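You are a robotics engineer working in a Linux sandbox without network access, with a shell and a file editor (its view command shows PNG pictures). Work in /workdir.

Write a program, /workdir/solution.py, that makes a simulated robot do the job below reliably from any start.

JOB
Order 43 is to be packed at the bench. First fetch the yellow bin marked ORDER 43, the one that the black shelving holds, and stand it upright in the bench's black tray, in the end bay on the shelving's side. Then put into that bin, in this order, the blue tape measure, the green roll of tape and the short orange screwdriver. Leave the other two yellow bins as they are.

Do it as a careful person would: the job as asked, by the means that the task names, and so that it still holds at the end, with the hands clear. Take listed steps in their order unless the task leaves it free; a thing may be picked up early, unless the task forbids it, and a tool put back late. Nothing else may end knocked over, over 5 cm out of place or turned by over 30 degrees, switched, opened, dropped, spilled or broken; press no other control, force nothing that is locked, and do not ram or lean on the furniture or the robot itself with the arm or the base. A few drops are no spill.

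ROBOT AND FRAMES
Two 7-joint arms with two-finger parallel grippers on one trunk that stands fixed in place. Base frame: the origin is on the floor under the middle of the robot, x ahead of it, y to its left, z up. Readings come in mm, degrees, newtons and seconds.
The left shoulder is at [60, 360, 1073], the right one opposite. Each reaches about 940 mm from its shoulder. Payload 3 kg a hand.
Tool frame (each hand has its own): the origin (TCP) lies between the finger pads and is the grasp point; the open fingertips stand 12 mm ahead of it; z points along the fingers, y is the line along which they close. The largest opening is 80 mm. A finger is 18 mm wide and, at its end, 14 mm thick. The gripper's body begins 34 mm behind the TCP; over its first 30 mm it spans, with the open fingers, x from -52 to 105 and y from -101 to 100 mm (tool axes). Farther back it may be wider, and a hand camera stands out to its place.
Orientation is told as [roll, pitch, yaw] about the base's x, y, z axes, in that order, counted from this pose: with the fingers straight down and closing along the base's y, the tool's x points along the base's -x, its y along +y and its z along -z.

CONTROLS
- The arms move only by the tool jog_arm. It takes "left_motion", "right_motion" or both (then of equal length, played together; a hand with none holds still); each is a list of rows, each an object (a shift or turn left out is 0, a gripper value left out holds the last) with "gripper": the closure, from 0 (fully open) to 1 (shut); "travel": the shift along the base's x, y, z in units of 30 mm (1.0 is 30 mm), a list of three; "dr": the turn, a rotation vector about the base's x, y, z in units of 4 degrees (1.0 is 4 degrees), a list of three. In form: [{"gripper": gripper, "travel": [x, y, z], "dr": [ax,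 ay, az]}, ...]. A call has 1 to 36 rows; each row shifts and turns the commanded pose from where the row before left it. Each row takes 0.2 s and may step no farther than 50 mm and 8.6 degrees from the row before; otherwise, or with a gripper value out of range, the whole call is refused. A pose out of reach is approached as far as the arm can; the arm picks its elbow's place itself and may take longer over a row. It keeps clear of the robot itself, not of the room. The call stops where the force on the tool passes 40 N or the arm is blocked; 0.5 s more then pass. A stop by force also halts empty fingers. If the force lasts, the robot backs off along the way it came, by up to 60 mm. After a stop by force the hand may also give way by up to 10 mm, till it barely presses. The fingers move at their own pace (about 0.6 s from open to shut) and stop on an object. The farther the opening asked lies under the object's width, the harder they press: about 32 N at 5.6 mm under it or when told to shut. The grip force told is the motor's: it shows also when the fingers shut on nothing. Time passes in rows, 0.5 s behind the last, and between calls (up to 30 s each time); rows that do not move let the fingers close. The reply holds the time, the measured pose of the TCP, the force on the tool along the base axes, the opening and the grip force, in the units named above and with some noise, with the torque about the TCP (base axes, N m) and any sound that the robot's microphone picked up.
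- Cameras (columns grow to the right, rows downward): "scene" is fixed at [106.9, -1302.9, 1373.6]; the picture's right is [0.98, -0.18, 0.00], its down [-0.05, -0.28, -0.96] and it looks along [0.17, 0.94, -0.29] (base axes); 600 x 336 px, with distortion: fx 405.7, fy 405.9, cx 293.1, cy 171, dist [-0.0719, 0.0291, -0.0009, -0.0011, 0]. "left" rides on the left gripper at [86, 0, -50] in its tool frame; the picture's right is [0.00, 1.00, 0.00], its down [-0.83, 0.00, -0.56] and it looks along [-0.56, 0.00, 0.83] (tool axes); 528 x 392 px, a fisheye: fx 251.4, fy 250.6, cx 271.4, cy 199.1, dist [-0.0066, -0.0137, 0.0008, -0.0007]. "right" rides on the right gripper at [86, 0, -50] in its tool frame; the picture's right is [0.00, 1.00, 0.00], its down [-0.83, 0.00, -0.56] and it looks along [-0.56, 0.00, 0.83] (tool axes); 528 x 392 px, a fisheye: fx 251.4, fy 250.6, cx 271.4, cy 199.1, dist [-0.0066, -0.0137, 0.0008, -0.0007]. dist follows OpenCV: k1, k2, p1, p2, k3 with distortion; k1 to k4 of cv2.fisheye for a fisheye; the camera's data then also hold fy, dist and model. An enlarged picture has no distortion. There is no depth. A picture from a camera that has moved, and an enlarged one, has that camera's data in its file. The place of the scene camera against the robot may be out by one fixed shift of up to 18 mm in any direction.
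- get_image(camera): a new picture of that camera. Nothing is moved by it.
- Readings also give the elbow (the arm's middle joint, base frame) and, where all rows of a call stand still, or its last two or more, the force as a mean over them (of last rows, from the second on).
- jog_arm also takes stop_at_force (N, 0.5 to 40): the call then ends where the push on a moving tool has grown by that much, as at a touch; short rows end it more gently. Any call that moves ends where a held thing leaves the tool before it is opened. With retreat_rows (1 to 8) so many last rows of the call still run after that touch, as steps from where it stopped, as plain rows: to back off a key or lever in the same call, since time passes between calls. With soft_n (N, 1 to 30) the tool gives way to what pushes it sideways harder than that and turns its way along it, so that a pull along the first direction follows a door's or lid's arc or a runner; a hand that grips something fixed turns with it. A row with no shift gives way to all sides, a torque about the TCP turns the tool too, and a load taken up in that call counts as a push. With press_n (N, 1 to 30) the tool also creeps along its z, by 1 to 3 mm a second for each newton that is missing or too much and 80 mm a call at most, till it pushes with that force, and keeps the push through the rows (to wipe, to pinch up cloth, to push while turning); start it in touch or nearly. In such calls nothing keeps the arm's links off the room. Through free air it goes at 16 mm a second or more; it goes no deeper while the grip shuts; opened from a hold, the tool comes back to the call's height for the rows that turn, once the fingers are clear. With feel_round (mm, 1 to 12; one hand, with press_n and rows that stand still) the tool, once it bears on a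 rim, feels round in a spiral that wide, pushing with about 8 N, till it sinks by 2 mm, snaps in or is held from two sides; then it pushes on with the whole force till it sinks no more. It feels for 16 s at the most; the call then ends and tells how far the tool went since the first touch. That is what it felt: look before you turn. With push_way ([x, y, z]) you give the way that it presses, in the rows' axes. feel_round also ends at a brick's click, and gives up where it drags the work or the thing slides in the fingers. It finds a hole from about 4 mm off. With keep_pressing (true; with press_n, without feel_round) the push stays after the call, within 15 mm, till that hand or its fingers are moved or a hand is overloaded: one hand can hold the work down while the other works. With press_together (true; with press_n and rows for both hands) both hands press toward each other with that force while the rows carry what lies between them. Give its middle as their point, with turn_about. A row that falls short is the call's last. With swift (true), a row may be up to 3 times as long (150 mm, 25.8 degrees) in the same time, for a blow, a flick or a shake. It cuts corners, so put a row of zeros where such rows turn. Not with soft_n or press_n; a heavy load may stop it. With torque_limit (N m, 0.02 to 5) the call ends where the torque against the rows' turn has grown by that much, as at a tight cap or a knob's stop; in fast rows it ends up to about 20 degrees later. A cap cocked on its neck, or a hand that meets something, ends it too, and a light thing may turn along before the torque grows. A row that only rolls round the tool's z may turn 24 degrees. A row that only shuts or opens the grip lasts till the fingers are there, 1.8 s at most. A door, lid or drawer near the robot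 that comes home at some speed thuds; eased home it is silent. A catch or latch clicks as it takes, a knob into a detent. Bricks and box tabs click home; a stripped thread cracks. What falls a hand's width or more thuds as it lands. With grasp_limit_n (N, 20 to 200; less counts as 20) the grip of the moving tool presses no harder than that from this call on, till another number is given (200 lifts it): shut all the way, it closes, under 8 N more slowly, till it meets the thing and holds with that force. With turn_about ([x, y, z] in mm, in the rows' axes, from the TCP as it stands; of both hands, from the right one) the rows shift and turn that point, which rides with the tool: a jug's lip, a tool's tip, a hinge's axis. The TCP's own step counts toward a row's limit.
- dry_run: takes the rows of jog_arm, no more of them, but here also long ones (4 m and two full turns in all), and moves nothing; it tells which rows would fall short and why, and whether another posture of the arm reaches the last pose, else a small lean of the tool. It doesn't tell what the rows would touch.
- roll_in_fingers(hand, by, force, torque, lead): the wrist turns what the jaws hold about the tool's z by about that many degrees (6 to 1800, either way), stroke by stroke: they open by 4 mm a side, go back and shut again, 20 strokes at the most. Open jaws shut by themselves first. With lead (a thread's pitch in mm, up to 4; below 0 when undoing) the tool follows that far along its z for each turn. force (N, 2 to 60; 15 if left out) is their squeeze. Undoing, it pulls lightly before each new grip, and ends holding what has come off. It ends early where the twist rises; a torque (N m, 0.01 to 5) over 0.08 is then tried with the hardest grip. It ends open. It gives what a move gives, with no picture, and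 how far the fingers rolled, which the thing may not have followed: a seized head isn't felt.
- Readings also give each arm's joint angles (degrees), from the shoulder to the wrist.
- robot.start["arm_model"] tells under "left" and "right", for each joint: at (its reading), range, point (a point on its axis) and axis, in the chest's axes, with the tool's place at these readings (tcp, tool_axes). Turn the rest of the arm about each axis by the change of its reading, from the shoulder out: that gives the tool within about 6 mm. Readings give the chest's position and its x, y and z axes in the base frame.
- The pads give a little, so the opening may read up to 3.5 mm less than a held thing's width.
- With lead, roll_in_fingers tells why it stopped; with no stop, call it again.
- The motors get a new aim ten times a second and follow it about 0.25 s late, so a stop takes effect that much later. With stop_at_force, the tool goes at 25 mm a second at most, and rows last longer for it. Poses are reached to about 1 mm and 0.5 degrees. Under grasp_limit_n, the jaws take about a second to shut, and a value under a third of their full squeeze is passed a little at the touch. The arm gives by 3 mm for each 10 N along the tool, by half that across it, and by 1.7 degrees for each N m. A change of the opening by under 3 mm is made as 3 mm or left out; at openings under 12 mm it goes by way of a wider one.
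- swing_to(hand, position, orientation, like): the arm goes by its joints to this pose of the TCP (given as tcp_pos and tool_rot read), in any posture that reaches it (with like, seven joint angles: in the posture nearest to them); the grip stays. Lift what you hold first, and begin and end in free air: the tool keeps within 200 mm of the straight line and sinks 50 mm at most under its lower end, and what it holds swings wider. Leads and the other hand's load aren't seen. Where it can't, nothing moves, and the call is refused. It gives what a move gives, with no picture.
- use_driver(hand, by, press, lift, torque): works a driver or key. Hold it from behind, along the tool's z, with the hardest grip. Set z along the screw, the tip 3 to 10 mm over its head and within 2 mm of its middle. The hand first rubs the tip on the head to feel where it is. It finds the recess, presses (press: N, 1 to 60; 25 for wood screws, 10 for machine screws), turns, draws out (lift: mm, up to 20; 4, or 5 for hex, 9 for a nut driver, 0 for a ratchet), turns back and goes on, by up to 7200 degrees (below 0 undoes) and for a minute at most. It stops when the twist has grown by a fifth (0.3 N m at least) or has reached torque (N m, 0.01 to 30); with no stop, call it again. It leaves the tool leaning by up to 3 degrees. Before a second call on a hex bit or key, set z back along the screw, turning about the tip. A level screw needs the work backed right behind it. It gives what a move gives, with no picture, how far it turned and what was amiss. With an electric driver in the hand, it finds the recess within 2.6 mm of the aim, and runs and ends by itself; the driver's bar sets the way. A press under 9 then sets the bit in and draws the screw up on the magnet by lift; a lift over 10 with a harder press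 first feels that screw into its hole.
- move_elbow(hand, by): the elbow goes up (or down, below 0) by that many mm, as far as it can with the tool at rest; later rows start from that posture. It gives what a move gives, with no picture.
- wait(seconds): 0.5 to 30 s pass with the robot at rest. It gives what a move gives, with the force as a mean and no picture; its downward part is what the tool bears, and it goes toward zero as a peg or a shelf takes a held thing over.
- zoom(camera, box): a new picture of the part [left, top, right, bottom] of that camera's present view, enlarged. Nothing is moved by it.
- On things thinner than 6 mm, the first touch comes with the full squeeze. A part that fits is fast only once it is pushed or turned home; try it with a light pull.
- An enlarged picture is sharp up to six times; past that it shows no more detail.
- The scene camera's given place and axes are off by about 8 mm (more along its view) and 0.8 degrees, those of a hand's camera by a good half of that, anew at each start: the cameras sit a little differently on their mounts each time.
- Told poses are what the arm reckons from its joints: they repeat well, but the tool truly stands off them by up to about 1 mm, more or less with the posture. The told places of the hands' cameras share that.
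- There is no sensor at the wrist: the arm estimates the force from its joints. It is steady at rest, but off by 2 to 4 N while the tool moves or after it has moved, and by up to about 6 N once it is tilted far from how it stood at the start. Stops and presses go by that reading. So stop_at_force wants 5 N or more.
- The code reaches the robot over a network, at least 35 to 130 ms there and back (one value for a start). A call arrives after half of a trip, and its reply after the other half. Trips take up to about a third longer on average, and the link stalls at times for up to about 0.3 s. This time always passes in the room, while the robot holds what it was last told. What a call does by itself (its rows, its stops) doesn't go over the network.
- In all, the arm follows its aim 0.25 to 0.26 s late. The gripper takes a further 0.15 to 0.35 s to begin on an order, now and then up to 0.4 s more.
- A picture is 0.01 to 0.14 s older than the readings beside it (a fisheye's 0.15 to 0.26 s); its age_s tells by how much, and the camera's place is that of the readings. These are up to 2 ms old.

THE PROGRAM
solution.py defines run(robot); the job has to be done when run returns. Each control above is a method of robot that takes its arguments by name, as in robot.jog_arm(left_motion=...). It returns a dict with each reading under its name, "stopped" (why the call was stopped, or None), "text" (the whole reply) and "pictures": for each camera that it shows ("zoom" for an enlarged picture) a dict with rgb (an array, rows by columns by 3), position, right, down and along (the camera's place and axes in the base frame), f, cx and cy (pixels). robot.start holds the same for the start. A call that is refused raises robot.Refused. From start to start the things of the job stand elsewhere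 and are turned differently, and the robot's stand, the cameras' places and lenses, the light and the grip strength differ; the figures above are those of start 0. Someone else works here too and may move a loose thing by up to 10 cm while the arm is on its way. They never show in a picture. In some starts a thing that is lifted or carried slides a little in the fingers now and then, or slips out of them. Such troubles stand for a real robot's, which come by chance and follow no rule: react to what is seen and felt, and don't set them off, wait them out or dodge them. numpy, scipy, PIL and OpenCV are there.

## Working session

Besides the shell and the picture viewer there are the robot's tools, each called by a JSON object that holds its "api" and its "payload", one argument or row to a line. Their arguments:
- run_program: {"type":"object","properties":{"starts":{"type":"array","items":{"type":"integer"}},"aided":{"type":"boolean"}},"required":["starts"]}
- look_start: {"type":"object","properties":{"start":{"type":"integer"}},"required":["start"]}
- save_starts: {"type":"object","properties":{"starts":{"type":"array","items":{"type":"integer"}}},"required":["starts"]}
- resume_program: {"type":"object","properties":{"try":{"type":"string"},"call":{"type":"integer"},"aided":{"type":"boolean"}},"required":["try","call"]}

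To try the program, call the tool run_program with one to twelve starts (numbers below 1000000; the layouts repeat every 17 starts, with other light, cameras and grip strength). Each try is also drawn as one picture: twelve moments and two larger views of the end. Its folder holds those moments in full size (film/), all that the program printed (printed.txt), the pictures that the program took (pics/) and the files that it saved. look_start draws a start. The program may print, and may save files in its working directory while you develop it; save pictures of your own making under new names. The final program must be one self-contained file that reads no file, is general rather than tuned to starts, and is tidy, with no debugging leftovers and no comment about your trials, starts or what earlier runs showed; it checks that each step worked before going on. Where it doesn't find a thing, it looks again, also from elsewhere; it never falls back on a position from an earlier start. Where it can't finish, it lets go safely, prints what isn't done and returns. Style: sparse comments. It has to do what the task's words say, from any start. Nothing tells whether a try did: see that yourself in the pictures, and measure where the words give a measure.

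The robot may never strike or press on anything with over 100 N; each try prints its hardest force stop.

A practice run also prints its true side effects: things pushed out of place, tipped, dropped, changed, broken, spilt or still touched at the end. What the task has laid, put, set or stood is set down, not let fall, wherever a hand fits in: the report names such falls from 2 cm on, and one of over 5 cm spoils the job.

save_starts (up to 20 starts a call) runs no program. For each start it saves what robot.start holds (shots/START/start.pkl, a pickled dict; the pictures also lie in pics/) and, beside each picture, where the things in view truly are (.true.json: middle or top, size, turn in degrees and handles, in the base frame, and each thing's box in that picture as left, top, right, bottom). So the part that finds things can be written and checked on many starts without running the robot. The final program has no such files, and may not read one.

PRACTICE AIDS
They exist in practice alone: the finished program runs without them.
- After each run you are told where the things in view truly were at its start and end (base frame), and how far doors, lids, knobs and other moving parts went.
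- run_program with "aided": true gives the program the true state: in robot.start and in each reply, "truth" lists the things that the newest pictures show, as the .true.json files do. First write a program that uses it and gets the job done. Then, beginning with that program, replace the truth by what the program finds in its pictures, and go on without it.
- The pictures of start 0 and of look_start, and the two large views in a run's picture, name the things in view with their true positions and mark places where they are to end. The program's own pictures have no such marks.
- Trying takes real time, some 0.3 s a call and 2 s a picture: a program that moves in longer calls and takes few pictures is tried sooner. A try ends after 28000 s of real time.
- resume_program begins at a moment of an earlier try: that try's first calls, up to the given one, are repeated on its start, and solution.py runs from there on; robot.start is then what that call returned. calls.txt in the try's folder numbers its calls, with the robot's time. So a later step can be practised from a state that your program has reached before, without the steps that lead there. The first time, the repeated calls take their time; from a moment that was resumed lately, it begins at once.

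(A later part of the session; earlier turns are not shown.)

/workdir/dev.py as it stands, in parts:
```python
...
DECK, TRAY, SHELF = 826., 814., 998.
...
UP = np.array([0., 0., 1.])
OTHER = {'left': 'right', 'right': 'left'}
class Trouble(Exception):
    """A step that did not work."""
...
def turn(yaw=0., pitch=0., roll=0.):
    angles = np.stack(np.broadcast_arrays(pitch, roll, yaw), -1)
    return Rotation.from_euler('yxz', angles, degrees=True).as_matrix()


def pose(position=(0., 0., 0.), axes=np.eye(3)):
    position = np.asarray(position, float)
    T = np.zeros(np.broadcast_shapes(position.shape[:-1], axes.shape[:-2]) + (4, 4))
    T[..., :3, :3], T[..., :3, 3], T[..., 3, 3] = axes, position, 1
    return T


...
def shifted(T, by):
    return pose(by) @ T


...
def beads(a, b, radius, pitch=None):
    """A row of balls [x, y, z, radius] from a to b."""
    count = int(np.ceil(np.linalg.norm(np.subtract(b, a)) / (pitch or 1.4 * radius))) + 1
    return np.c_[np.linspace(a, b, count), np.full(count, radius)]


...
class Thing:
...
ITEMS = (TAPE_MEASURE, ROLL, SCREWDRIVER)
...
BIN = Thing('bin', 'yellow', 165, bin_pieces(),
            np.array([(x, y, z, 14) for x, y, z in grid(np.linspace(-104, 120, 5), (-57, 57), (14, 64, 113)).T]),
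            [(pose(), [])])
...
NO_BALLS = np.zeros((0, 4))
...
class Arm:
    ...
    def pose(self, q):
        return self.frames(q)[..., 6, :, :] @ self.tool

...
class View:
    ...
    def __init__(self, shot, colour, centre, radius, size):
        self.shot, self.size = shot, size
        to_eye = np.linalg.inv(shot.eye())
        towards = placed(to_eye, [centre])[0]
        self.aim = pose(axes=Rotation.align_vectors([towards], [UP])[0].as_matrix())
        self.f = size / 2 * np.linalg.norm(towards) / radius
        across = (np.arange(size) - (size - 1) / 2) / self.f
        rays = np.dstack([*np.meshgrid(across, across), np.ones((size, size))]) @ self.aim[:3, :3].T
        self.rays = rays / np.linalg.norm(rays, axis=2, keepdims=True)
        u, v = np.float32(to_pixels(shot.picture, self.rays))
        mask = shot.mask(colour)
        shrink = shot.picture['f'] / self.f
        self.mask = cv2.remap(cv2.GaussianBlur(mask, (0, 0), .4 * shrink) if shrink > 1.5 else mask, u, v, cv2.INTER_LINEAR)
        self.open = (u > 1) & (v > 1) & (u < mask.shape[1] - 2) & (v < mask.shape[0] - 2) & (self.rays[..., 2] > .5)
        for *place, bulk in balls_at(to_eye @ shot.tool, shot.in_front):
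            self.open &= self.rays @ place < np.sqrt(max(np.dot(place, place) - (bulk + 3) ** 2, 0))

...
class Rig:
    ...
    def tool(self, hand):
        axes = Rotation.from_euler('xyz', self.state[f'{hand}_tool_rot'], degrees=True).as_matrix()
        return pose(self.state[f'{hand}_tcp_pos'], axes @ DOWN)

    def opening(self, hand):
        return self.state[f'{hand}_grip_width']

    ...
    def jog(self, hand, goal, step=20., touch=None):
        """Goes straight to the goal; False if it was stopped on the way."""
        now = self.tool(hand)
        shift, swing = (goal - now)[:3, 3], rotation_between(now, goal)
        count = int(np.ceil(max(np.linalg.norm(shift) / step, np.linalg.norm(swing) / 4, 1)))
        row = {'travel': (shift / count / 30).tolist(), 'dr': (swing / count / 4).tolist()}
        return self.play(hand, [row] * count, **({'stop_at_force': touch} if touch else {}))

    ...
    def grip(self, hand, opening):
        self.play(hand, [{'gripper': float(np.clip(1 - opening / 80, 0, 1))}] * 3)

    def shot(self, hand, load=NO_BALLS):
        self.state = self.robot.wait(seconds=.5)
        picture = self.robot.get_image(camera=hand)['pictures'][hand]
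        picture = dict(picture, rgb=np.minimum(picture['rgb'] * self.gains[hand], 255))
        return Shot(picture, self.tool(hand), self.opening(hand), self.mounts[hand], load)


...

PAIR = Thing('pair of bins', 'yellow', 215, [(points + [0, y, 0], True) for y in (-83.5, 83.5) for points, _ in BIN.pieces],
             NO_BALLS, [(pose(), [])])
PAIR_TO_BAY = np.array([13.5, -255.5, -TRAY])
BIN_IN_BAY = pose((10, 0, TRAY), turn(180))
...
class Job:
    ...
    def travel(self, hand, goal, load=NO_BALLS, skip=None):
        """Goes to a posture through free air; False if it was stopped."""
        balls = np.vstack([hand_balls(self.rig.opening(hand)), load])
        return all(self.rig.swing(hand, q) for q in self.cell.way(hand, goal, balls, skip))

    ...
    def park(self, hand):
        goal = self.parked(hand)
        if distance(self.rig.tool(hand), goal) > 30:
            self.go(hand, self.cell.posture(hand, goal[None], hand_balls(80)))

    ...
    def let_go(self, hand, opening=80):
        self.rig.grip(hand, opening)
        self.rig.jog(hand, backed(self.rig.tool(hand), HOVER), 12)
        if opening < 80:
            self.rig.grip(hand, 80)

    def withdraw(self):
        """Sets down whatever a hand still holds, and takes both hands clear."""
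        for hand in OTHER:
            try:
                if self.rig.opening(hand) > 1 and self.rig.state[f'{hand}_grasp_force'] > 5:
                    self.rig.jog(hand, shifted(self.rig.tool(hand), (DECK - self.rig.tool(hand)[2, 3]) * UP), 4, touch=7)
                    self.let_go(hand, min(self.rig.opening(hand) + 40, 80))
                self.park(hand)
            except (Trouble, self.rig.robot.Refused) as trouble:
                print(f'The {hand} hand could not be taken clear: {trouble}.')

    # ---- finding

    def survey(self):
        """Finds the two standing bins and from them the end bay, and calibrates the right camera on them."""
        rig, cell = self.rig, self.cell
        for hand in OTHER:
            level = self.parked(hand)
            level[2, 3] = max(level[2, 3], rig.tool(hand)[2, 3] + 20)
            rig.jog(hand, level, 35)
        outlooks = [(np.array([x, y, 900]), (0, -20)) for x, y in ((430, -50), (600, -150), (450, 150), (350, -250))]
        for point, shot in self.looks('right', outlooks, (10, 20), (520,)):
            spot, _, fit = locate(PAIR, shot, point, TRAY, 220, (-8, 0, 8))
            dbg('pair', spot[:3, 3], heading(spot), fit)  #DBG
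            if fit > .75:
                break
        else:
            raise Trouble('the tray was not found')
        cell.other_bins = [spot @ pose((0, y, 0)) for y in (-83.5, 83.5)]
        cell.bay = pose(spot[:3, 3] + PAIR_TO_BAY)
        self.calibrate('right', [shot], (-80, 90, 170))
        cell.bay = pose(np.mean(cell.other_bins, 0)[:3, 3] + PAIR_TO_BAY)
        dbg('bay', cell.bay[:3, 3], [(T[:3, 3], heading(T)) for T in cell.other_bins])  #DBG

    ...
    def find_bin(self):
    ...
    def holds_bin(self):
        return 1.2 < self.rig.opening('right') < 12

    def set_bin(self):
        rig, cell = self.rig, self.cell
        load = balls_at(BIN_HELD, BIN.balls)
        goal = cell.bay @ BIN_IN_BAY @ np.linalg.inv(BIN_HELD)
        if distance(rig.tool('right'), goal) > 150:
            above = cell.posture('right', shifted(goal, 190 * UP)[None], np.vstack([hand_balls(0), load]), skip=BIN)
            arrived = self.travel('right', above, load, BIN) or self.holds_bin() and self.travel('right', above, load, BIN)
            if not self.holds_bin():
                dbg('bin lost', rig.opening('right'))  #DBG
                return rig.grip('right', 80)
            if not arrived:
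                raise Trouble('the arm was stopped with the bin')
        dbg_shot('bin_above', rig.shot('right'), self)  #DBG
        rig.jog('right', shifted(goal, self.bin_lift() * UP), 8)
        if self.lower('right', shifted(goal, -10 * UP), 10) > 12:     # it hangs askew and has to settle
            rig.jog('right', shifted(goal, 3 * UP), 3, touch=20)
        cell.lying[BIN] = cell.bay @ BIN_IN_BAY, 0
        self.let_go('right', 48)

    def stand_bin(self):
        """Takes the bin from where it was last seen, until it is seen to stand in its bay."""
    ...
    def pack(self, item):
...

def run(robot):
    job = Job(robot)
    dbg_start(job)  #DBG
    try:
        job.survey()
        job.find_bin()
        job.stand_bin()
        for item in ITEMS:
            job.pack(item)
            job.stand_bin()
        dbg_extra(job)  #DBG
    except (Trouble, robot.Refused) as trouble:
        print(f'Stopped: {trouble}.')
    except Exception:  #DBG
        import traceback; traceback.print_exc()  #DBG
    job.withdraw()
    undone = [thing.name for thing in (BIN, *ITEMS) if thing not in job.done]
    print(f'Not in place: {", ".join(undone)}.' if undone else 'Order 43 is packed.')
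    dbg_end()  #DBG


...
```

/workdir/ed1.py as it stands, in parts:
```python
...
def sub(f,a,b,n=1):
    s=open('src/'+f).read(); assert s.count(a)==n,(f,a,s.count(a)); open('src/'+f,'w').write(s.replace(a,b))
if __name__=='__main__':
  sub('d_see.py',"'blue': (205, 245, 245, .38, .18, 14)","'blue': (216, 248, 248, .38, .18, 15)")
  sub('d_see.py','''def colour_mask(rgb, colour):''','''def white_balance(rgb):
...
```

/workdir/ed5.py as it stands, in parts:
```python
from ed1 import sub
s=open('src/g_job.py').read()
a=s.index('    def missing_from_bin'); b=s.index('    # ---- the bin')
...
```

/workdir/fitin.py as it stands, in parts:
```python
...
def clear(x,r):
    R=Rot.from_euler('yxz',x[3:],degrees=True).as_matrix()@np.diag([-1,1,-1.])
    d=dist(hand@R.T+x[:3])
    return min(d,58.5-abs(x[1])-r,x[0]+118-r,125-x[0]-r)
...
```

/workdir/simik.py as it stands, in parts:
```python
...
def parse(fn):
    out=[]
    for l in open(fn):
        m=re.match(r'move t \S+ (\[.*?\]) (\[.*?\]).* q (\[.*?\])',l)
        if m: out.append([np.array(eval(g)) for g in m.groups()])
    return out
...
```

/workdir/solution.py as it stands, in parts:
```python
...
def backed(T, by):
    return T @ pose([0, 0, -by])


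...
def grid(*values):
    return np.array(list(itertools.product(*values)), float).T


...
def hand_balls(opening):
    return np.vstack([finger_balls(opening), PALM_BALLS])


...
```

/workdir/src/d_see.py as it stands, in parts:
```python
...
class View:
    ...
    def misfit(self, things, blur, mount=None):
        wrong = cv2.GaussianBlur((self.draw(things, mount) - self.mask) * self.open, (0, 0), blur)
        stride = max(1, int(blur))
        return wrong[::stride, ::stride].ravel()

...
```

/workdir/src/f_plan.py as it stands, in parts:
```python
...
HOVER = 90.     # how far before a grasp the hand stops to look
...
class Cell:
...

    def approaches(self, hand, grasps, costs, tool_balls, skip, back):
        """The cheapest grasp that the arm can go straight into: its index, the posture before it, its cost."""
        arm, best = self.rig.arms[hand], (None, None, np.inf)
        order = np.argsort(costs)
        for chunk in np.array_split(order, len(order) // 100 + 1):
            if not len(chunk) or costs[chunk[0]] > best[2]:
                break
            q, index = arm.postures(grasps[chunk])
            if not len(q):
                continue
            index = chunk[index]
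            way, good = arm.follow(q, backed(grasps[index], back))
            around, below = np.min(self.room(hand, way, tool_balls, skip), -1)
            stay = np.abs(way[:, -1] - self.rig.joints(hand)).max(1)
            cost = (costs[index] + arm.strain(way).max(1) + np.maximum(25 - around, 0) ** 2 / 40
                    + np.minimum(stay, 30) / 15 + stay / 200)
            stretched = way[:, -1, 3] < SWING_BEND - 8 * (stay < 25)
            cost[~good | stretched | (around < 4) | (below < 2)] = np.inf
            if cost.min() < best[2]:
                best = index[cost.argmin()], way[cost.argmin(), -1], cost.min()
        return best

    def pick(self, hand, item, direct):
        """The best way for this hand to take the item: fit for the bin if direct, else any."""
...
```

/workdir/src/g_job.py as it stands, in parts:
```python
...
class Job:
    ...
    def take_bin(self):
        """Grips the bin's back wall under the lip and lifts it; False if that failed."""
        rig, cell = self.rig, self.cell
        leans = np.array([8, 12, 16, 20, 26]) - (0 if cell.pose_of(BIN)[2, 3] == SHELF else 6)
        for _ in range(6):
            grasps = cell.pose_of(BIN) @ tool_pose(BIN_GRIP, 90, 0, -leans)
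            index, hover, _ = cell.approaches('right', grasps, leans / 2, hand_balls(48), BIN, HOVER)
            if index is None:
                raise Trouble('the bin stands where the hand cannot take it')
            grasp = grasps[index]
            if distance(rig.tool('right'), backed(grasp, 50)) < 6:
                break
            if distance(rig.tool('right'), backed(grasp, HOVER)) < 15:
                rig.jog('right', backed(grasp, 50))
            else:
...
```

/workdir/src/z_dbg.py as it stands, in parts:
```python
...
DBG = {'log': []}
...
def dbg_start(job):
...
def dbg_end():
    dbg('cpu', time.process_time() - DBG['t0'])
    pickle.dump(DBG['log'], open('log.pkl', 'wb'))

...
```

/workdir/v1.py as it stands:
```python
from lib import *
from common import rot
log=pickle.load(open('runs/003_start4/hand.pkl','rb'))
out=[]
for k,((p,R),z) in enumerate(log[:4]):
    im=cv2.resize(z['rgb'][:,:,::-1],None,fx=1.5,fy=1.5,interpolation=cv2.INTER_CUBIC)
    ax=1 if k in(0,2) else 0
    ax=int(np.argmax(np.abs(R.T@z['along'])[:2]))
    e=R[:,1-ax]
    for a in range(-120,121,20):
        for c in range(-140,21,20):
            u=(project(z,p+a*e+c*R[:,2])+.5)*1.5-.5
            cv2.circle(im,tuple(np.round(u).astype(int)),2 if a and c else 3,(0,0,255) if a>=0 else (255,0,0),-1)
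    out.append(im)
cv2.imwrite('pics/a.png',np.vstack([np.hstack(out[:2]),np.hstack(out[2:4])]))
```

```bash
cd /workdir; export OMP_NUM_THREADS=1 OPENBLAS_NUM_THREADS=1; python3 t2.py 0 3 13 7 | cut -c1-200 > o1.txt & cat > t20.py <<'E'
import dev; dev.BIN_IN_BAY[0,3]=-2
import runpy; runpy.run_path('t2.py',run_name='__main__')
E
python3 t20.py 0 3 13 7 | cut -c1-200 > o2.txt; wait; paste -d'\n' o1.txt o2.txt | sed 's/\[.*\]  *room/room/'; grep -h "c[0-9]*\] drop" runs/022_start20[01]/dbg.txt | head -3; grep -n -i "BIN_IN_BAY\|(10, 0" v1.py src_v1/*.py | head -5
```

```text
0 tape  room 6 c31 z1022 drop [75. 18. 50.] p15 t6 1.5s
0 tape  room 6 c31 z1022 drop [75. 18. 50.] p15 t6 1.5s
0 roll  room 5 c26 z989 drop [-9. 26. 36.] p20 t-13 0.3s
0 roll  room 5 c26 z989 drop [-9. 26. 36.] p20 t-13 0.3s
0 scre  room 6 c31 z989 drop [-9. 34. 34.] p25 t-11 0.8s
0 scre  room 6 c31 z989 drop [-9. 34. 34.] p25 t-11 0.8s
3 tape  room 4 c31 z1022 drop [75. 20. 50.] p20 t6 0.4s
3 tape  room 4 c31 z1022 drop [75. 20. 50.] p20 t6 0.4s
3 roll  room 5 c26 z993 drop [-9. 26. 36.] p20 t-9 0.4s
3 roll  room 5 c26 z993 drop [-9. 26. 36.] p20 t-9 0.4s
3 scre  room 6 c24 z1002 drop [-9. 34. 34.] p25 t2 0.9s
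3 scre  room 6 c24 z1002 drop [-9. 34. 34.] p25 t2 0.9s
13 tape  room 8 c31 z1022 drop [75. 16. 50.] p10 t6 0.4s
13 tape  room 8 c31 z1022 drop [75. 16. 50.] p10 t6 0.4s
13 roll  room 5 c26 z991 drop [-9. 26. 36.] p20 t-11 1.1s
13 roll  room 5 c26 z991 drop [-9. 26. 36.] p20 t-11 1.1s
13 scre  room 6 c24 z1002 drop [-9. 34. 34.] p25 t2 1.9s
13 scre  room 6 c24 z1002 drop [-9. 34. 34.] p25 t2 1.9s
7 tape  room 6 c33 z1024 drop [75. 22. 52.] p20 t6 0.4s
7 tape  room 6 c33 z1024 drop [75. 22. 52.] p20 t6 0.4s
7 roll  room 5 c26 z993 drop [-9. 26. 36.] p20 t-9 0.4s
7 roll  room 5 c26 z993 drop [-9. 26. 36.] p20 t-9 0.4s
7 scre  room 7 c29 z1016 drop [-9. 24. 44.] p12 t6 1.4s
7 scre  room 7 c29 z1016 drop [-9. 24. 44.] p12 t6 1.4s
[126s c77] drop [[75. 16. 50.]] [89.9 10.   0. ] 5.82
[245s c156] drop [[-9. 26. 36.]] [89.8 20.   0. ] -10.83
[354s c227] drop [[-9. 34. 34.]] [89.8 25.   0. ] 2.42
src_v1/b_things.py:61:            piece(lathe((4.3, 3), (47.5, 3)), False, (10, 0, 0))]
src_v1/b_things.py:78:    np.vstack([[(-30, 0, 0, 17), (-22, 0, 0, 17), (-12, 0, 0, 14), (-4, 0, 0, 12)], beads((10, 0, -1), (44, 0, -4), 3.5)]),
src_v1/g_job.py:6:BIN_IN_BAY = pose((10, 0, TRAY), turn(180))
src_v1/g_job.py:145:    def bin_in_bay(self):
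src_v1/g_job.py:189:        goal = cell.bay @ BIN_IN_BAY @ np.linalg.inv(held)
```

```bash
cd /workdir; sed -n 4,28p runs/022_start208/dbg.txt | cut -c1-150; grep -h -A12 "LOST" runs/022_start203/dbg.txt | cut -c1-150 | head -8
```

```text
[34s c23] seen bin [ 118.5 -832.8  998. ] -89.2 rest 0 fit 0.96 err [-1.5  0.2] -0.2 tilt 0
[41s c28] seen bin [ 118.7 -832.7  998. ] -89.3 rest 0 fit 0.97 err [-1.3  0.3] -0.3 tilt 0
[44s c31] seen bin [ 119.  -833.1  998. ] -89.2 rest 0 fit 0.97 err [-1.  -0.1] -0.2 tilt 0
[52s c34] bin grip 2.90 31.70
[55s c37]   bin_lifted true (121.00 -839.00 1122.00) -179.00 tilt 10 foot 1035.00 in tool [  -1.2 -119.7   41.3] w 2.90
[64s c42]   bin_above true (442.00 -309.00 1068.00) 90.00 tilt 1 foot 1003.00 in tool [  -2.1 -119.5   41.5] w 2.90
[70s c45] >> jog_arm stopped in row 12 (right hand): TOUCH; 
[74s c45] lowered right above goal [ 0.7 -0.1  9. ] expected 10
[87s c53] seen bin [ 405.8 -294.1  814. ] -179.2 rest 0 fit 0.98 err [-1.2 -0.1] -0.2 tilt 0
[96s c58] seen bin [ 405.6 -295.3  814. ] -179.2 rest 0 fit 0.98 err [-1.4 -1.3] -0.2 tilt 0
[99s c61] seen bin [ 405.5 -295.1  814. ] -179.2 rest 0 fit 0.97 err [-1.5 -1.1] -0.2 tilt 0
[107s c64] bin grip 2.90 32.30
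[110s c67]   bin_lifted true (405.00 -295.00 915.00) 91.00 tilt 1 foot 849.00 in tool [  -0.1 -119.7   40.9] w 2.90
[111s c69]   bin_above true (405.00 -295.00 915.00) 91.00 tilt 1 foot 849.00 in tool [  -0.1 -119.7   40.9] w 2.90
[115s c72] >> jog_arm stopped in row 11 (right hand): TOUCH; 
[118s c72] lowered right above goal [-0.4  0.1  8.3] expected 10
[131s c80] seen bin [ 440.2 -305.6  814. ] -179.7 rest 0 fit 0.98 err [-0.8  0.4] 0.3 tilt 0
[137s c84] seen tape measure [642.6 -30.4 826. ] 29.4 rest 0 fit 0.67 err [-0.4 -1.4] 1.4 tilt 1
[137s c84] seen roll of tape [874.2 -62.6 826. ] 52.8 rest 0 fit 0.79 err [-2.8  0.4] 0.0 tilt 0
[137s c84] seen screwdriver [827.1  65.3 826. ] 40.7 rest 0 fit 0.85 err [-3.9 -1.7] -0.3 tilt 0
[137s c84] pick tape measure right True cost 2.27 [642.6 -30.4 878. ] [29.4 20.   0. ] [29.5 50.5  0.  55.   0.  94.5  0.1]
[142s c87] seen tape measure [642.7 -29.6 826. ] 29.2 rest 0 fit 0.75 err [-0.3 -0.6] 1.2 tilt 1
[142s c87] pick tape measure right True cost 0.18 [642.7 -29.6 878. ] [29.2 20.   0. ] [29.5 50.7  0.  54.7  0.1 94.6  0.3]
[146s c90] seen tape measure [642.4 -29.9 826. ] 28.5 rest 0 fit 0.75 err [-0.6 -0.9] 0.5 tilt 1
[146s c90] pick tape measure right True cost 0.79 [642.4 -29.9 878. ] [28.5 20.   0. ] [29.3 50.5  0.2 55.   0.2 94.5  1. ]
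[165s c99] LOST [784.6 -97.7 936.9]
[170s c103] seen tape measure [807.6 -95.5 826. ] 117.4 rest 0 fit 0.80 err [ 1.6 -1.5] -0.6 tilt 1
[170s c103] seen roll of tape [883.9 177.9 826. ] -9.3 rest 0 fit 0.84 err [ 1.9 -1.1] -0.0 tilt 0
[170s c103] seen screwdriver [683.4  -4.7 826. ] 97.5 rest 0 fit 0.83 err [ 2.4 -1.7] -0.5 tilt 0
[170s c103] pick tape measure right True cost 2.57 [807.6 -95.5 878. ] [117.4  15.    0. ] [ 26.4  55.   -3.7  50.3 -12.5  74.2 -89.7]
[177s c107] seen tape measure [807.2 -94.9 826. ] 117.9 rest 0 fit 0.77 err [ 1.2 -0.9] -0.1 tilt 1
[177s c107] pick tape measure right True cost 0.12 [807.2 -94.9 878. ] [117.9  15.    0. ] [ 26.4  54.7  -3.6  50.9 -12.5  73.9 -90.1]
[181s c110] seen tape measure [806.9 -94.6 826. ] 117.8 rest 0 fit 0.73 err [ 0.9 -0.6] -0.2 tilt 1
```

```bash
cd /workdir; cat > ed6.py <<'E'
from ed1 import sub
s=open('src/g_job.py').read()
a=s.index('def run(robot)')
s=s[:a].rstrip()+'''

    def work(self):
        """Does whatever is still to be done, with a fresh look at everything loose."""
        for item in ITEMS:
            self.cell.lying.pop(item, None)
        if 'right' not in self.calibrated:
            self.survey()
        self.find_bin()
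        self.stand_bin()
        for item in ITEMS:
            if item not in self.done:
                self.pack(item)
                self.stand_bin()


def run(robot):
    job = Job(robot)
    dbg_start(job)  #DBG
    for _ in range(3):
        try:
            job.work()
            break
        except (Trouble, robot.Refused) as trouble:
            print(f'Trouble: {trouble}.')
        except Exception:  #DBG
            import traceback; traceback.print_exc(); break  #DBG
        finally:
            job.withdraw()
    undone = [thing.name for thing in (BIN, *ITEMS) if thing not in job.done]
    print(f'Not in place: {", ".join(undone)}.' if undone else 'Order 43 is packed.')
    dbg_end()  #DBG
'''
a=s.index('    def withdraw('); b=s.index('    # ---- finding')
s=s[:a]+'''    def withdraw(self):
        """Sets down whatever a hand still holds, and takes both hands clear."""
        rig = self.rig
        for hand in OTHER:
            try:
                if rig.opening(hand) > 1 and rig.state[f'{hand}_grasp_force'] > 5:
                    if rig.jog(hand, shifted(rig.tool(hand), (DECK - rig.tool(hand)[2, 3]) * UP), 4, touch=7):
                        raise Trouble('there is nothing under it to set its load on')
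                    self.let_go(hand, min(rig.opening(hand) + 40, 80))
                elif rig.opening(hand) < 75:
                    rig.grip(hand, 80)
                self.park(hand)
            except (Trouble, rig.robot.Refused) as trouble:
                print(f'The {hand} hand could not be taken clear: {trouble}.')

'''+s[b:]
open('src/g_job.py','w').write(s)
sub('g_job.py','BIN_IN_BAY = pose((10, 0, TRAY), turn(180))','BIN_IN_BAY = pose((0, 0, TRAY), turn(180))')
sub('g_job.py','''PAIR = Thing('pair of bins', 'yellow', 215, [(points + [0, y, 0], True) for y in (-83.5, 83.5) for points, _ in BIN.pieces],
             NO_BALLS, [(pose(), [])])
''','''PAIR_YS = -83.5, 83.5
PAIR = Thing('pair of bins', 'yellow', 215, [(points + [0, y, 0], True) for y in PAIR_YS for points, _ in BIN.pieces],
             NO_BALLS, [(pose(), [])])
''')
sub('g_job.py','for y in (-83.5, 83.5)]','for y in PAIR_YS]')
sub('g_job.py','''            arrived = self.travel('right', above, load, BIN) or self.holds_bin() and self.travel('right', above, load, BIN)
''','''            arrived = any(self.holds_bin() and self.travel('right', above, load, BIN) for _ in range(2))
''')
sub('g_job.py','''                return rig.grip('right', 80)
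''','''                rig.grip('right', 80)
                return
''')
sub('b_things.py','''    np.vstack([[(-30, 0, 0, 17), (-22, 0, 0, 17), (-12, 0, 0, 14), (-4, 0, 0, 12)], beads((10, 0, -1), (44, 0, -4), 3.5)]),
''','''    np.vstack([[(-30, 0, 0, 17), (-22, 0, 0, 17), (-12, 0, 0, 14), (-4, 0, 0, 12)],
               beads((10, 0, -1), (44, 0, -4), 3.5)]),
''')
sub('d_see.py','''        self.mask = cv2.remap(cv2.GaussianBlur(mask, (0, 0), .4 * shrink) if shrink > 1.5 else mask, u, v, cv2.INTER_LINEAR)
''','''        if shrink > 1.5:
            mask = cv2.GaussianBlur(mask, (0, 0), .4 * shrink)
        self.mask = cv2.remap(mask, u, v, cv2.INTER_LINEAR)
''')
E
python3 ed6.py; cat > build.sh <<'E'
#!/bin/bash
cd /workdir/src
F="a_geo.py b_things.py c_arm.py d_see.py e_rig.py f_plan.py g_job.py"
if [ "$1" = final ]; then cat $F | grep -v '#DBG' | python3 -c "import sys; sys.stdout.write(sys.stdin.read().rstrip()+'\n')" > ../solution.py
elif [ "$1" = light ]; then cat $F z_dbg.py | grep -v 'rig.shot(.*#DBG' > ../solution.py
else cat $F z_dbg.py > ../solution.py; fi
cat $F z_dbg.py > ../dev.py
python3 -m pyflakes ../solution.py 2>/dev/null; python3 -c "import ast;ast.parse(open('../solution.py').read())"
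E
./build.sh final; awk 'length>120{print FILENAME":"FNR": "length": "$0}' solution.py; wc -l solution.py
```

```text
solution.py:487: 123:             J = np.array([misfit(x + nudge, blur) - misfit(x - nudge, blur) for nudge in np.diag(steps * blur / 2)]) / blur
solution.py:811: 124:                 index, hover, total = self.approaches(pick.hand, goals[k:k + 1], cost[k:k + 1], hand_balls(80), item, HOVER)
solution.py:827: 121:         along, pitch, aside, height = grid(item.slots, np.arange(0, 31, 2.5), np.arange(-4, 37, 2), np.arange(32, 80, 2))
1235 solution.py
```

```bash
cd /workdir; cat > ed7.py <<'E'
from ed1 import sub
sub('d_see.py','''            J = np.array([misfit(x + nudge, blur) - misfit(x - nudge, blur) for nudge in np.diag(steps * blur / 2)]) / blur
''','''            nudges = np.diag(steps * blur / 2)
            J = np.array([misfit(x + nudge, blur) - misfit(x - nudge, blur) for nudge in nudges]) / blur
''')
sub('f_plan.py','''                index, hover, total = self.approaches(pick.hand, goals[k:k + 1], cost[k:k + 1], hand_balls(80), item, HOVER)
''','''                index, hover, total = self.approaches(pick.hand, goals[[k]], cost[[k]], hand_balls(80), item)
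''')
sub('f_plan.py','def approaches(self, hand, grasps, costs, tool_balls, skip, back):','def approaches(self, hand, grasps, costs, tool_balls, skip):')
sub('f_plan.py','backed(grasps[index], back))','backed(grasps[index], HOVER))')
sub('f_plan.py','hand_balls(80), item, HOVER)','hand_balls(80), item)')
sub('g_job.py','hand_balls(48), BIN, HOVER)','hand_balls(48), BIN)')
sub('f_plan.py','''        along, pitch, aside, height = grid(item.slots, np.arange(0, 31, 2.5), np.arange(-4, 37, 2), np.arange(32, 80, 2))
''','''        along, pitch, aside, height = grid(item.slots, np.arange(0, 31, 2.5), range(-4, 37, 2), range(32, 80, 2))
''')
E
python3 ed7.py; ./build.sh light; grep -c DBG solution.py
```

```text
32
```

{"api": "run_program", "payload": {
  "starts": [212,213,214,215,216,217,218,219,220,221,222,228],
  "aided": true
}}

```text
start 212: the program ran to its end; ended at 305 s after 180 calls; force stops 0; side effects: none; picture: runs/023_start212/film.png
truly, at the start (base frame, mm): parts bin middle [120.0, -833.0, 1061.0], turned -179.0 degrees; right tray bay top [433.0, -306.0, 814.0], turned -90.0 degrees; tape measure middle [801.0, -51.0, 859.0], turned -85.0 degrees; yellow bin top [120.0, -819.0, 1002.0], turned -179.0 degrees; insulating tape middle [667.0, 98.0, 835.0], turned 62.0 degrees; stubby screwdriver middle [870.0, 24.0, 842.0], turned -116.0 degrees
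truly, at the end (base frame, mm): parts bin middle [433.0, -302.0, 877.0], turned 90.0 degrees; right tray bay top [433.0, -306.0, 814.0], turned -90.0 degrees; tape measure middle [359.0, -323.0, 851.0], turned 90.0 degrees; yellow bin top [447.0, -302.0, 818.0], turned 90.0 degrees; insulating tape middle [443.0, -323.0, 827.0], turned -11.0 degrees; stubby screwdriver middle [443.0, -310.0, 849.0], turned 87.0 degrees
truly, parts that move: tare key slides from 0 (shut) to 2 (open) mm: -0 at the start, -0 to -0 on the way, -0 at the end; clamp lever turns from 0 (shut) to 75 (open) degrees: 0 at the start, 0 to 0 on the way, 0 at the end; tablet holder slides from 0 (shut) to 60 (open) mm: -0 at the start, -0 to -0 on the way, -0 at the end
Order 43 is packed.

start 213: the program ran to its end; ended at 439 s after 280 calls; force stops 0; side effects: insulating tape was let fall 3 cm into its place; picture: runs/023_start213/film.png
truly, at the start (base frame, mm): parts bin middle [120.0, -833.0, 1061.0], turned -179.0 degrees; right tray bay top [433.0, -306.0, 814.0], turned -90.0 degrees; tape measure middle [843.0, -157.0, 859.0], turned 104.0 degrees; insulating tape middle [690.0, -61.0, 835.0], turned -9.0 degrees; stubby screwdriver middle [882.0, 35.0, 842.0], turned -110.0 degrees
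truly, at the end (base frame, mm): parts bin middle [433.0, -304.0, 877.0], turned 90.0 degrees; right tray bay top [433.0, -306.0, 814.0], turned -90.0 degrees; tape measure middle [384.0, -314.0, 834.0], turned 2.0 degrees; yellow bin top [446.0, -304.0, 818.0], turned 90.0 degrees; insulating tape middle [455.0, -331.0, 827.0], turned -39.0 degrees; stubby screwdriver middle [439.0, -312.0, 854.0], turned 89.0 degrees
truly, parts that move: tare key slides from 0 (shut) to 2 (open) mm: -0 at the start, -0 to -0 on the way, -0 at the end; clamp lever turns from 0 (shut) to 75 (open) degrees: 0 at the start, 0 to 0 on the way, 0 at the end; tablet holder slides from 0 (shut) to 60 (open) mm: -0 at the start, -0 to -0 on the way, -0 at the end
Order 43 is packed.

start 214: the program ran to its end; ended at 259 s after 154 calls; force stops 0; side effects: none; picture: runs/023_start214/film.png
truly, at the start (base frame, mm): parts bin middle [120.0, -833.0, 1061.0], turned -179.0 degrees; right tray bay top [433.0, -306.0, 814.0], turned -90.0 degrees; tape measure middle [698.0, -236.0, 859.0], turned -84.0 degrees; yellow bin top [120.0, -819.0, 1002.0], turned -179.0 degrees; insulating tape middle [665.0, 45.0, 835.0], turned 119.0 degrees; stubby screwdriver middle [887.0, -19.0, 842.0], turned 58.0 degrees
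truly, at the end (base frame, mm): parts bin middle [434.0, -306.0, 877.0], turned 90.0 degrees; right tray bay top [433.0, -306.0, 814.0], turned -90.0 degrees; tape measure middle [361.0, -325.0, 851.0], turned -89.0 degrees; yellow bin top [448.0, -306.0, 818.0], turned 90.0 degrees; insulating tape middle [443.0, -332.0, 827.0], turned 65.0 degrees; stubby screwdriver middle [442.0, -318.0, 850.0], turned 93.0 degrees; tare key middle [273.0, 550.0, 869.0], slid to -0.0 (shut 0.0, open 2.0)
truly, parts that move: tare key slides from 0 (shut) to 2 (open) mm: -0 at the start, -0 to -0 on the way, -0 at the end; clamp lever turns from 0 (shut) to 75 (open) degrees: 0 at the start, 0 to 0 on the way, 0 at the end; tablet holder slides from 0 (shut) to 60 (open) mm: -0 at the start, -0 to -0 on the way, -0 at the end
Order 43 is packed.

start 215: the program ran to its end; ended at 437 s after 265 calls; force stops 0; side effects: insulating tape was let fall 3 cm into its place; picture: runs/023_start215/film.png
truly, at the start (base frame, mm): parts bin middle [120.0, -833.0, 1061.0], turned -179.0 degrees; right tray bay top [433.0, -306.0, 814.0], turned -90.0 degrees; tape measure middle [728.0, -198.0, 859.0], turned -177.0 degrees; yellow bin top [120.0, -819.0, 1002.0], turned -179.0 degrees; insulating tape middle [692.0, 29.0, 835.0], turned 5.0 degrees; stubby screwdriver middle [861.0, 45.0, 842.0], turned 141.0 degrees
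truly, at the end (base frame, mm): parts bin middle [432.0, -309.0, 877.0], turned 90.0 degrees; right tray bay top [433.0, -306.0, 814.0], turned -90.0 degrees; tape measure middle [370.0, -330.0, 834.0], turned 90.0 degrees; yellow bin top [446.0, -309.0, 818.0], turned 90.0 degrees; insulating tape middle [441.0, -335.0, 827.0], turned 19.0 degrees; stubby screwdriver middle [440.0, -321.0, 852.0], turned 88.0 degrees
truly, parts that move: tare key slides from 0 (shut) to 2 (open) mm: -0 at the start, -0 to -0 on the way, -0 at the end; clamp lever turns from 0 (shut) to 75 (open) degrees: 0 at the start, 0 to 0 on the way, 0 at the end; tablet holder slides from 0 (shut) to 60 (open) mm: -0 at the start, -0 to -0 on the way, -0 at the end
Order 43 is packed.

start 216: the program ran to its end; ended at 268 s after 153 calls; force stops 0; side effects: none; picture: runs/023_start216/film.png
truly, at the start (base frame, mm): parts bin middle [120.0, -833.0, 1061.0], turned -179.0 degrees; right tray bay top [433.0, -306.0, 814.0], turned -90.0 degrees; tape measure middle [856.0, -219.0, 859.0], turned 92.0 degrees; insulating tape middle [867.0, 23.0, 835.0], turned -178.0 degrees; stubby screwdriver middle [697.0, -58.0, 842.0], turned 60.0 degrees
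truly, at the end (base frame, mm): parts bin middle [434.0, -304.0, 877.0], turned 90.0 degrees; right tray bay top [433.0, -306.0, 814.0], turned -90.0 degrees; tape measure middle [361.0, -319.0, 851.0], turned -89.0 degrees; yellow bin top [447.0, -304.0, 818.0], turned 90.0 degrees; insulating tape middle [443.0, -329.0, 827.0], turned 68.0 degrees; stubby screwdriver middle [442.0, -315.0, 849.0], turned 91.0 degrees; tare key middle [272.0, 550.0, 869.0], slid to -0.0 (shut 0.0, open 2.0)
truly, parts that move: tare key slides from 0 (shut) to 2 (open) mm: -0 at the start, -0 to -0 on the way, -0 at the end; clamp lever turns from 0 (shut) to 75 (open) degrees: 0 at the start, 0 to 0 on the way, 0 at the end; tablet holder slides from 0 (shut) to 60 (open) mm: -0 at the start, -0 to -0 on the way, -0 at the end
Order 43 is packed.

start 217: the program ran to its end; ended at 337 s after 201 calls; force stops 0; side effects: none; picture: runs/023_start217/film.png
truly, at the start (base frame, mm): parts bin middle [120.0, -783.0, 1061.0], turned -179.0 degrees; right tray bay top [433.0, -256.0, 814.0], turned -90.0 degrees; tape measure middle [709.0, -161.0, 859.0], turned 28.0 degrees; yellow bin top [120.0, -769.0, 1002.0], turned -179.0 degrees; insulating tape middle [839.0, 179.0, 835.0], turned 117.0 degrees; stubby screwdriver middle [898.0, 23.0, 842.0], turned 156.0 degrees
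truly, at the end (base frame, mm): parts bin middle [432.0, -255.0, 877.0], turned 90.0 degrees; right tray bay top [433.0, -256.0, 814.0], turned -90.0 degrees; tape measure middle [357.0, -273.0, 851.0], turned 90.0 degrees; yellow bin top [446.0, -255.0, 818.0], turned 90.0 degrees; insulating tape middle [441.0, -282.0, 827.0], turned -10.0 degrees; stubby screwdriver middle [442.0, -266.0, 852.0], turned 92.0 degrees
truly, parts that move: clamp lever turns from 0 (shut) to 75 (open) degrees: 0 at the start, 0 to 0 on the way, 0 at the end; tablet holder slides from 0 (shut) to 60 (open) mm: -0 at the start, -0 to -0 on the way, -0 at the end
Order 43 is packed.

start 218: the program ran to its end; ended at 290 s after 163 calls; force stops 0; side effects: none; picture: runs/023_start218/film.png
truly, at the start (base frame, mm): parts bin middle [120.0, -833.0, 1061.0], turned -179.0 degrees; right tray bay top [433.0, -306.0, 814.0], turned -90.0 degrees; tape measure middle [755.0, -7.0, 859.0], turned 28.0 degrees; yellow bin top [120.0, -819.0, 1002.0], turned -179.0 degrees; insulating tape middle [868.0, -71.0, 835.0], turned -98.0 degrees; stubby screwdriver middle [747.0, -80.0, 842.0], turned -6.0 degrees
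truly, at the end (base frame, mm): parts bin middle [431.0, -305.0, 877.0], turned 90.0 degrees; right tray bay top [433.0, -306.0, 814.0], turned -90.0 degrees; tape measure middle [356.0, -324.0, 851.0], turned -90.0 degrees; yellow bin top [445.0, -305.0, 818.0], turned 90.0 degrees; insulating tape middle [439.0, -331.0, 827.0], turned 165.0 degrees; stubby screwdriver middle [439.0, -317.0, 851.0], turned 94.0 degrees; tare key middle [273.0, 550.0, 869.0], slid to -0.0 (shut 0.0, open 2.0)
truly, parts that move: tare key slides from 0 (shut) to 2 (open) mm: -0 at the start, -0 to -0 on the way, -0 at the end; clamp lever turns from 0 (shut) to 75 (open) degrees: 0 at the start, 0 to 0 on the way, 0 at the end; tablet holder slides from 0 (shut) to 60 (open) mm: -0 at the start, -0 to -0 on the way, -0 at the end
Order 43 is packed.

start 219: the program ran to its end; ended at 297 s after 167 calls; force stops 0; side effects: none; picture: runs/023_start219/film.png
truly, at the start (base frame, mm): parts bin middle [120.0, -833.0, 1061.0], turned -179.0 degrees; right tray bay top [433.0, -306.0, 814.0], turned -90.0 degrees; tape measure middle [631.0, -190.0, 861.0], turned -148.0 degrees; yellow bin top [120.0, -819.0, 1002.0], turned -179.0 degrees; insulating tape middle [677.0, -27.0, 835.0], turned -33.0 degrees; stubby screwdriver middle [863.0, -83.0, 842.0], turned 120.0 degrees
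truly, at the end (base frame, mm): parts bin middle [433.0, -301.0, 877.0], turned 90.0 degrees; right tray bay top [433.0, -306.0, 814.0], turned -90.0 degrees; tape measure middle [358.0, -322.0, 851.0], turned -90.0 degrees; yellow bin top [447.0, -301.0, 818.0], turned 90.0 degrees; insulating tape middle [442.0, -328.0, 827.0], turned -71.0 degrees; stubby screwdriver middle [442.0, -313.0, 852.0], turned 94.0 degrees; tare key middle [272.0, 550.0, 869.0], slid to -0.0 (shut 0.0, open 2.0)
truly, parts that move: tare key slides from 0 (shut) to 2 (open) mm: -0 at the start, -0 to -0 on the way, -0 at the end; clamp lever turns from 0 (shut) to 75 (open) degrees: 0 at the start, 0 to 0 on the way, 0 at the end; tablet holder slides from 0 (shut) to 60 (open) mm: -0 at the start, -0 to -0 on the way, -0 at the end
Order 43 is packed.

start 220: the program ran to its end; ended at 371 s after 226 calls; force stops 0; side effects: tape measure was let fall 2 cm into its place; picture: runs/023_start220/film.png
truly, at the start (base frame, mm): parts bin middle [170.0, -783.0, 1061.0], turned -179.0 degrees; right tray bay top [483.0, -256.0, 814.0], turned -90.0 degrees; tape measure middle [687.0, -150.0, 859.0], turned 103.0 degrees; insulating tape middle [882.0, 179.0, 835.0], turned 3.0 degrees; stubby screwdriver middle [681.0, -3.0, 842.0], turned 98.0 degrees
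truly, at the end (base frame, mm): parts bin middle [482.0, -255.0, 877.0], turned 91.0 degrees; right tray bay top [483.0, -256.0, 814.0], turned -90.0 degrees; tape measure middle [420.0, -277.0, 834.0], turned -89.0 degrees; yellow bin top [496.0, -255.0, 818.0], turned 91.0 degrees; insulating tape middle [492.0, -279.0, 827.0], turned -124.0 degrees; stubby screwdriver middle [492.0, -266.0, 850.0], turned 93.0 degrees
truly, parts that move: clamp lever turns from 0 (shut) to 75 (open) degrees: 0 at the start, 0 to 0 on the way, 0 at the end; tablet holder slides from 0 (shut) to 60 (open) mm: -0 at the start, -0 to -0 on the way, -0 at the end
Order 43 is packed.

start 221: the program ran to its end; ended at 336 s after 196 calls; force stops 0; side effects: none; picture: runs/023_start221/film.png
truly, at the start (base frame, mm): parts bin middle [170.0, -783.0, 1061.0], turned -179.0 degrees; right tray bay top [483.0, -256.0, 814.0], turned -90.0 degrees; tape measure middle [889.0, -117.0, 859.0], turned 85.0 degrees; yellow bin top [170.0, -769.0, 1002.0], turned -179.0 degrees; insulating tape middle [837.0, 17.0, 835.0], turned -8.0 degrees; stubby screwdriver middle [721.0, 172.0, 842.0], turned -127.0 degrees
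truly, at the end (base frame, mm): parts bin middle [483.0, -254.0, 877.0], turned 90.0 degrees; right tray bay top [483.0, -256.0, 814.0], turned -90.0 degrees; tape measure middle [409.0, -272.0, 851.0], turned 90.0 degrees; yellow bin top [497.0, -254.0, 818.0], turned 90.0 degrees; insulating tape middle [491.0, -279.0, 827.0], turned -119.0 degrees; stubby screwdriver middle [491.0, -260.0, 854.0], turned 90.0 degrees
truly, parts that move: clamp lever turns from 0 (shut) to 75 (open) degrees: 0 at the start, 0 to 0 on the way, 0 at the end; tablet holder slides from 0 (shut) to 60 (open) mm: -0 at the start, -0 to -0 on the way, -0 at the end
Order 43 is packed.

start 222: the program ran to its end; ended at 552 s after 371 calls; force stops 0; side effects: none; picture: runs/023_start222/film.png
truly, at the start (base frame, mm): parts bin middle [170.0, -783.0, 1061.0], turned -179.0 degrees; right tray bay top [483.0, -256.0, 814.0], turned -90.0 degrees; tape measure middle [906.0, -148.0, 859.0], turned 177.0 degrees; yellow bin top [170.0, -769.0, 1002.0], turned -179.0 degrees; insulating tape middle [816.0, -205.0, 835.0], turned 103.0 degrees; stubby screwdriver middle [730.0, -87.0, 842.0], turned -109.0 degrees
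truly, at the end (base frame, mm): parts bin middle [467.0, -255.0, 892.0], turned 100.0 degrees; right tray bay top [483.0, -256.0, 814.0], turned -90.0 degrees; tape measure middle [605.0, -214.0, 830.0], turned 90.0 degrees; yellow bin top [490.0, -251.0, 836.0], turned 100.0 degrees; insulating tape middle [816.0, -205.0, 835.0], turned 103.0 degrees; stubby screwdriver middle [730.0, -87.0, 842.0], turned -109.0 degrees
truly, parts that move: clamp lever turns from 0 (shut) to 75 (open) degrees: 0 at the start, 0 to 0 on the way, 0 at the end; tablet holder slides from 0 (shut) to 60 (open) mm: -0 at the start, -0 to -0 on the way, -0 at the end
Trouble: the tape measure lies where no hand can take it.
Trouble: the bin could not be stood in its bay.
Trouble: the bin could not be stood in its bay.
Not in place: bin, tape measure, roll of tape, screwdriver.

start 228: the program ran to its end; ended at 263 s after 155 calls; force stops 0; side effects: none; picture: runs/023_start228/film.png
truly, at the start (base frame, mm): parts bin middle [170.0, -783.0, 1061.0], turned -179.0 degrees; right tray bay top [483.0, -256.0, 814.0], turned -90.0 degrees; tape measure middle [681.0, -127.0, 861.0], turned 40.0 degrees; yellow bin top [170.0, -769.0, 1002.0], turned -179.0 degrees; insulating tape middle [725.0, 10.0, 835.0], turned 47.0 degrees; stubby screwdriver middle [911.0, -83.0, 842.0], turned -16.0 degrees
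truly, at the end (base frame, mm): parts bin middle [483.0, -258.0, 877.0], turned 90.0 degrees; right tray bay top [483.0, -256.0, 814.0], turned -90.0 degrees; tape measure middle [408.0, -280.0, 851.0], turned 90.0 degrees; yellow bin top [497.0, -258.0, 818.0], turned 90.0 degrees; insulating tape middle [491.0, -285.0, 827.0], turned 3.0 degrees; stubby screwdriver middle [491.0, -267.0, 853.0], turned 91.0 degrees
truly, parts that move: clamp lever turns from 0 (shut) to 75 (open) degrees: 0 at the start, 0 to 0 on the way, 0 at the end; tablet holder slides from 0 (shut) to 60 (open) mm: -0 at the start, -0 to -0 on the way, -0 at the end
Order 43 is packed.
```

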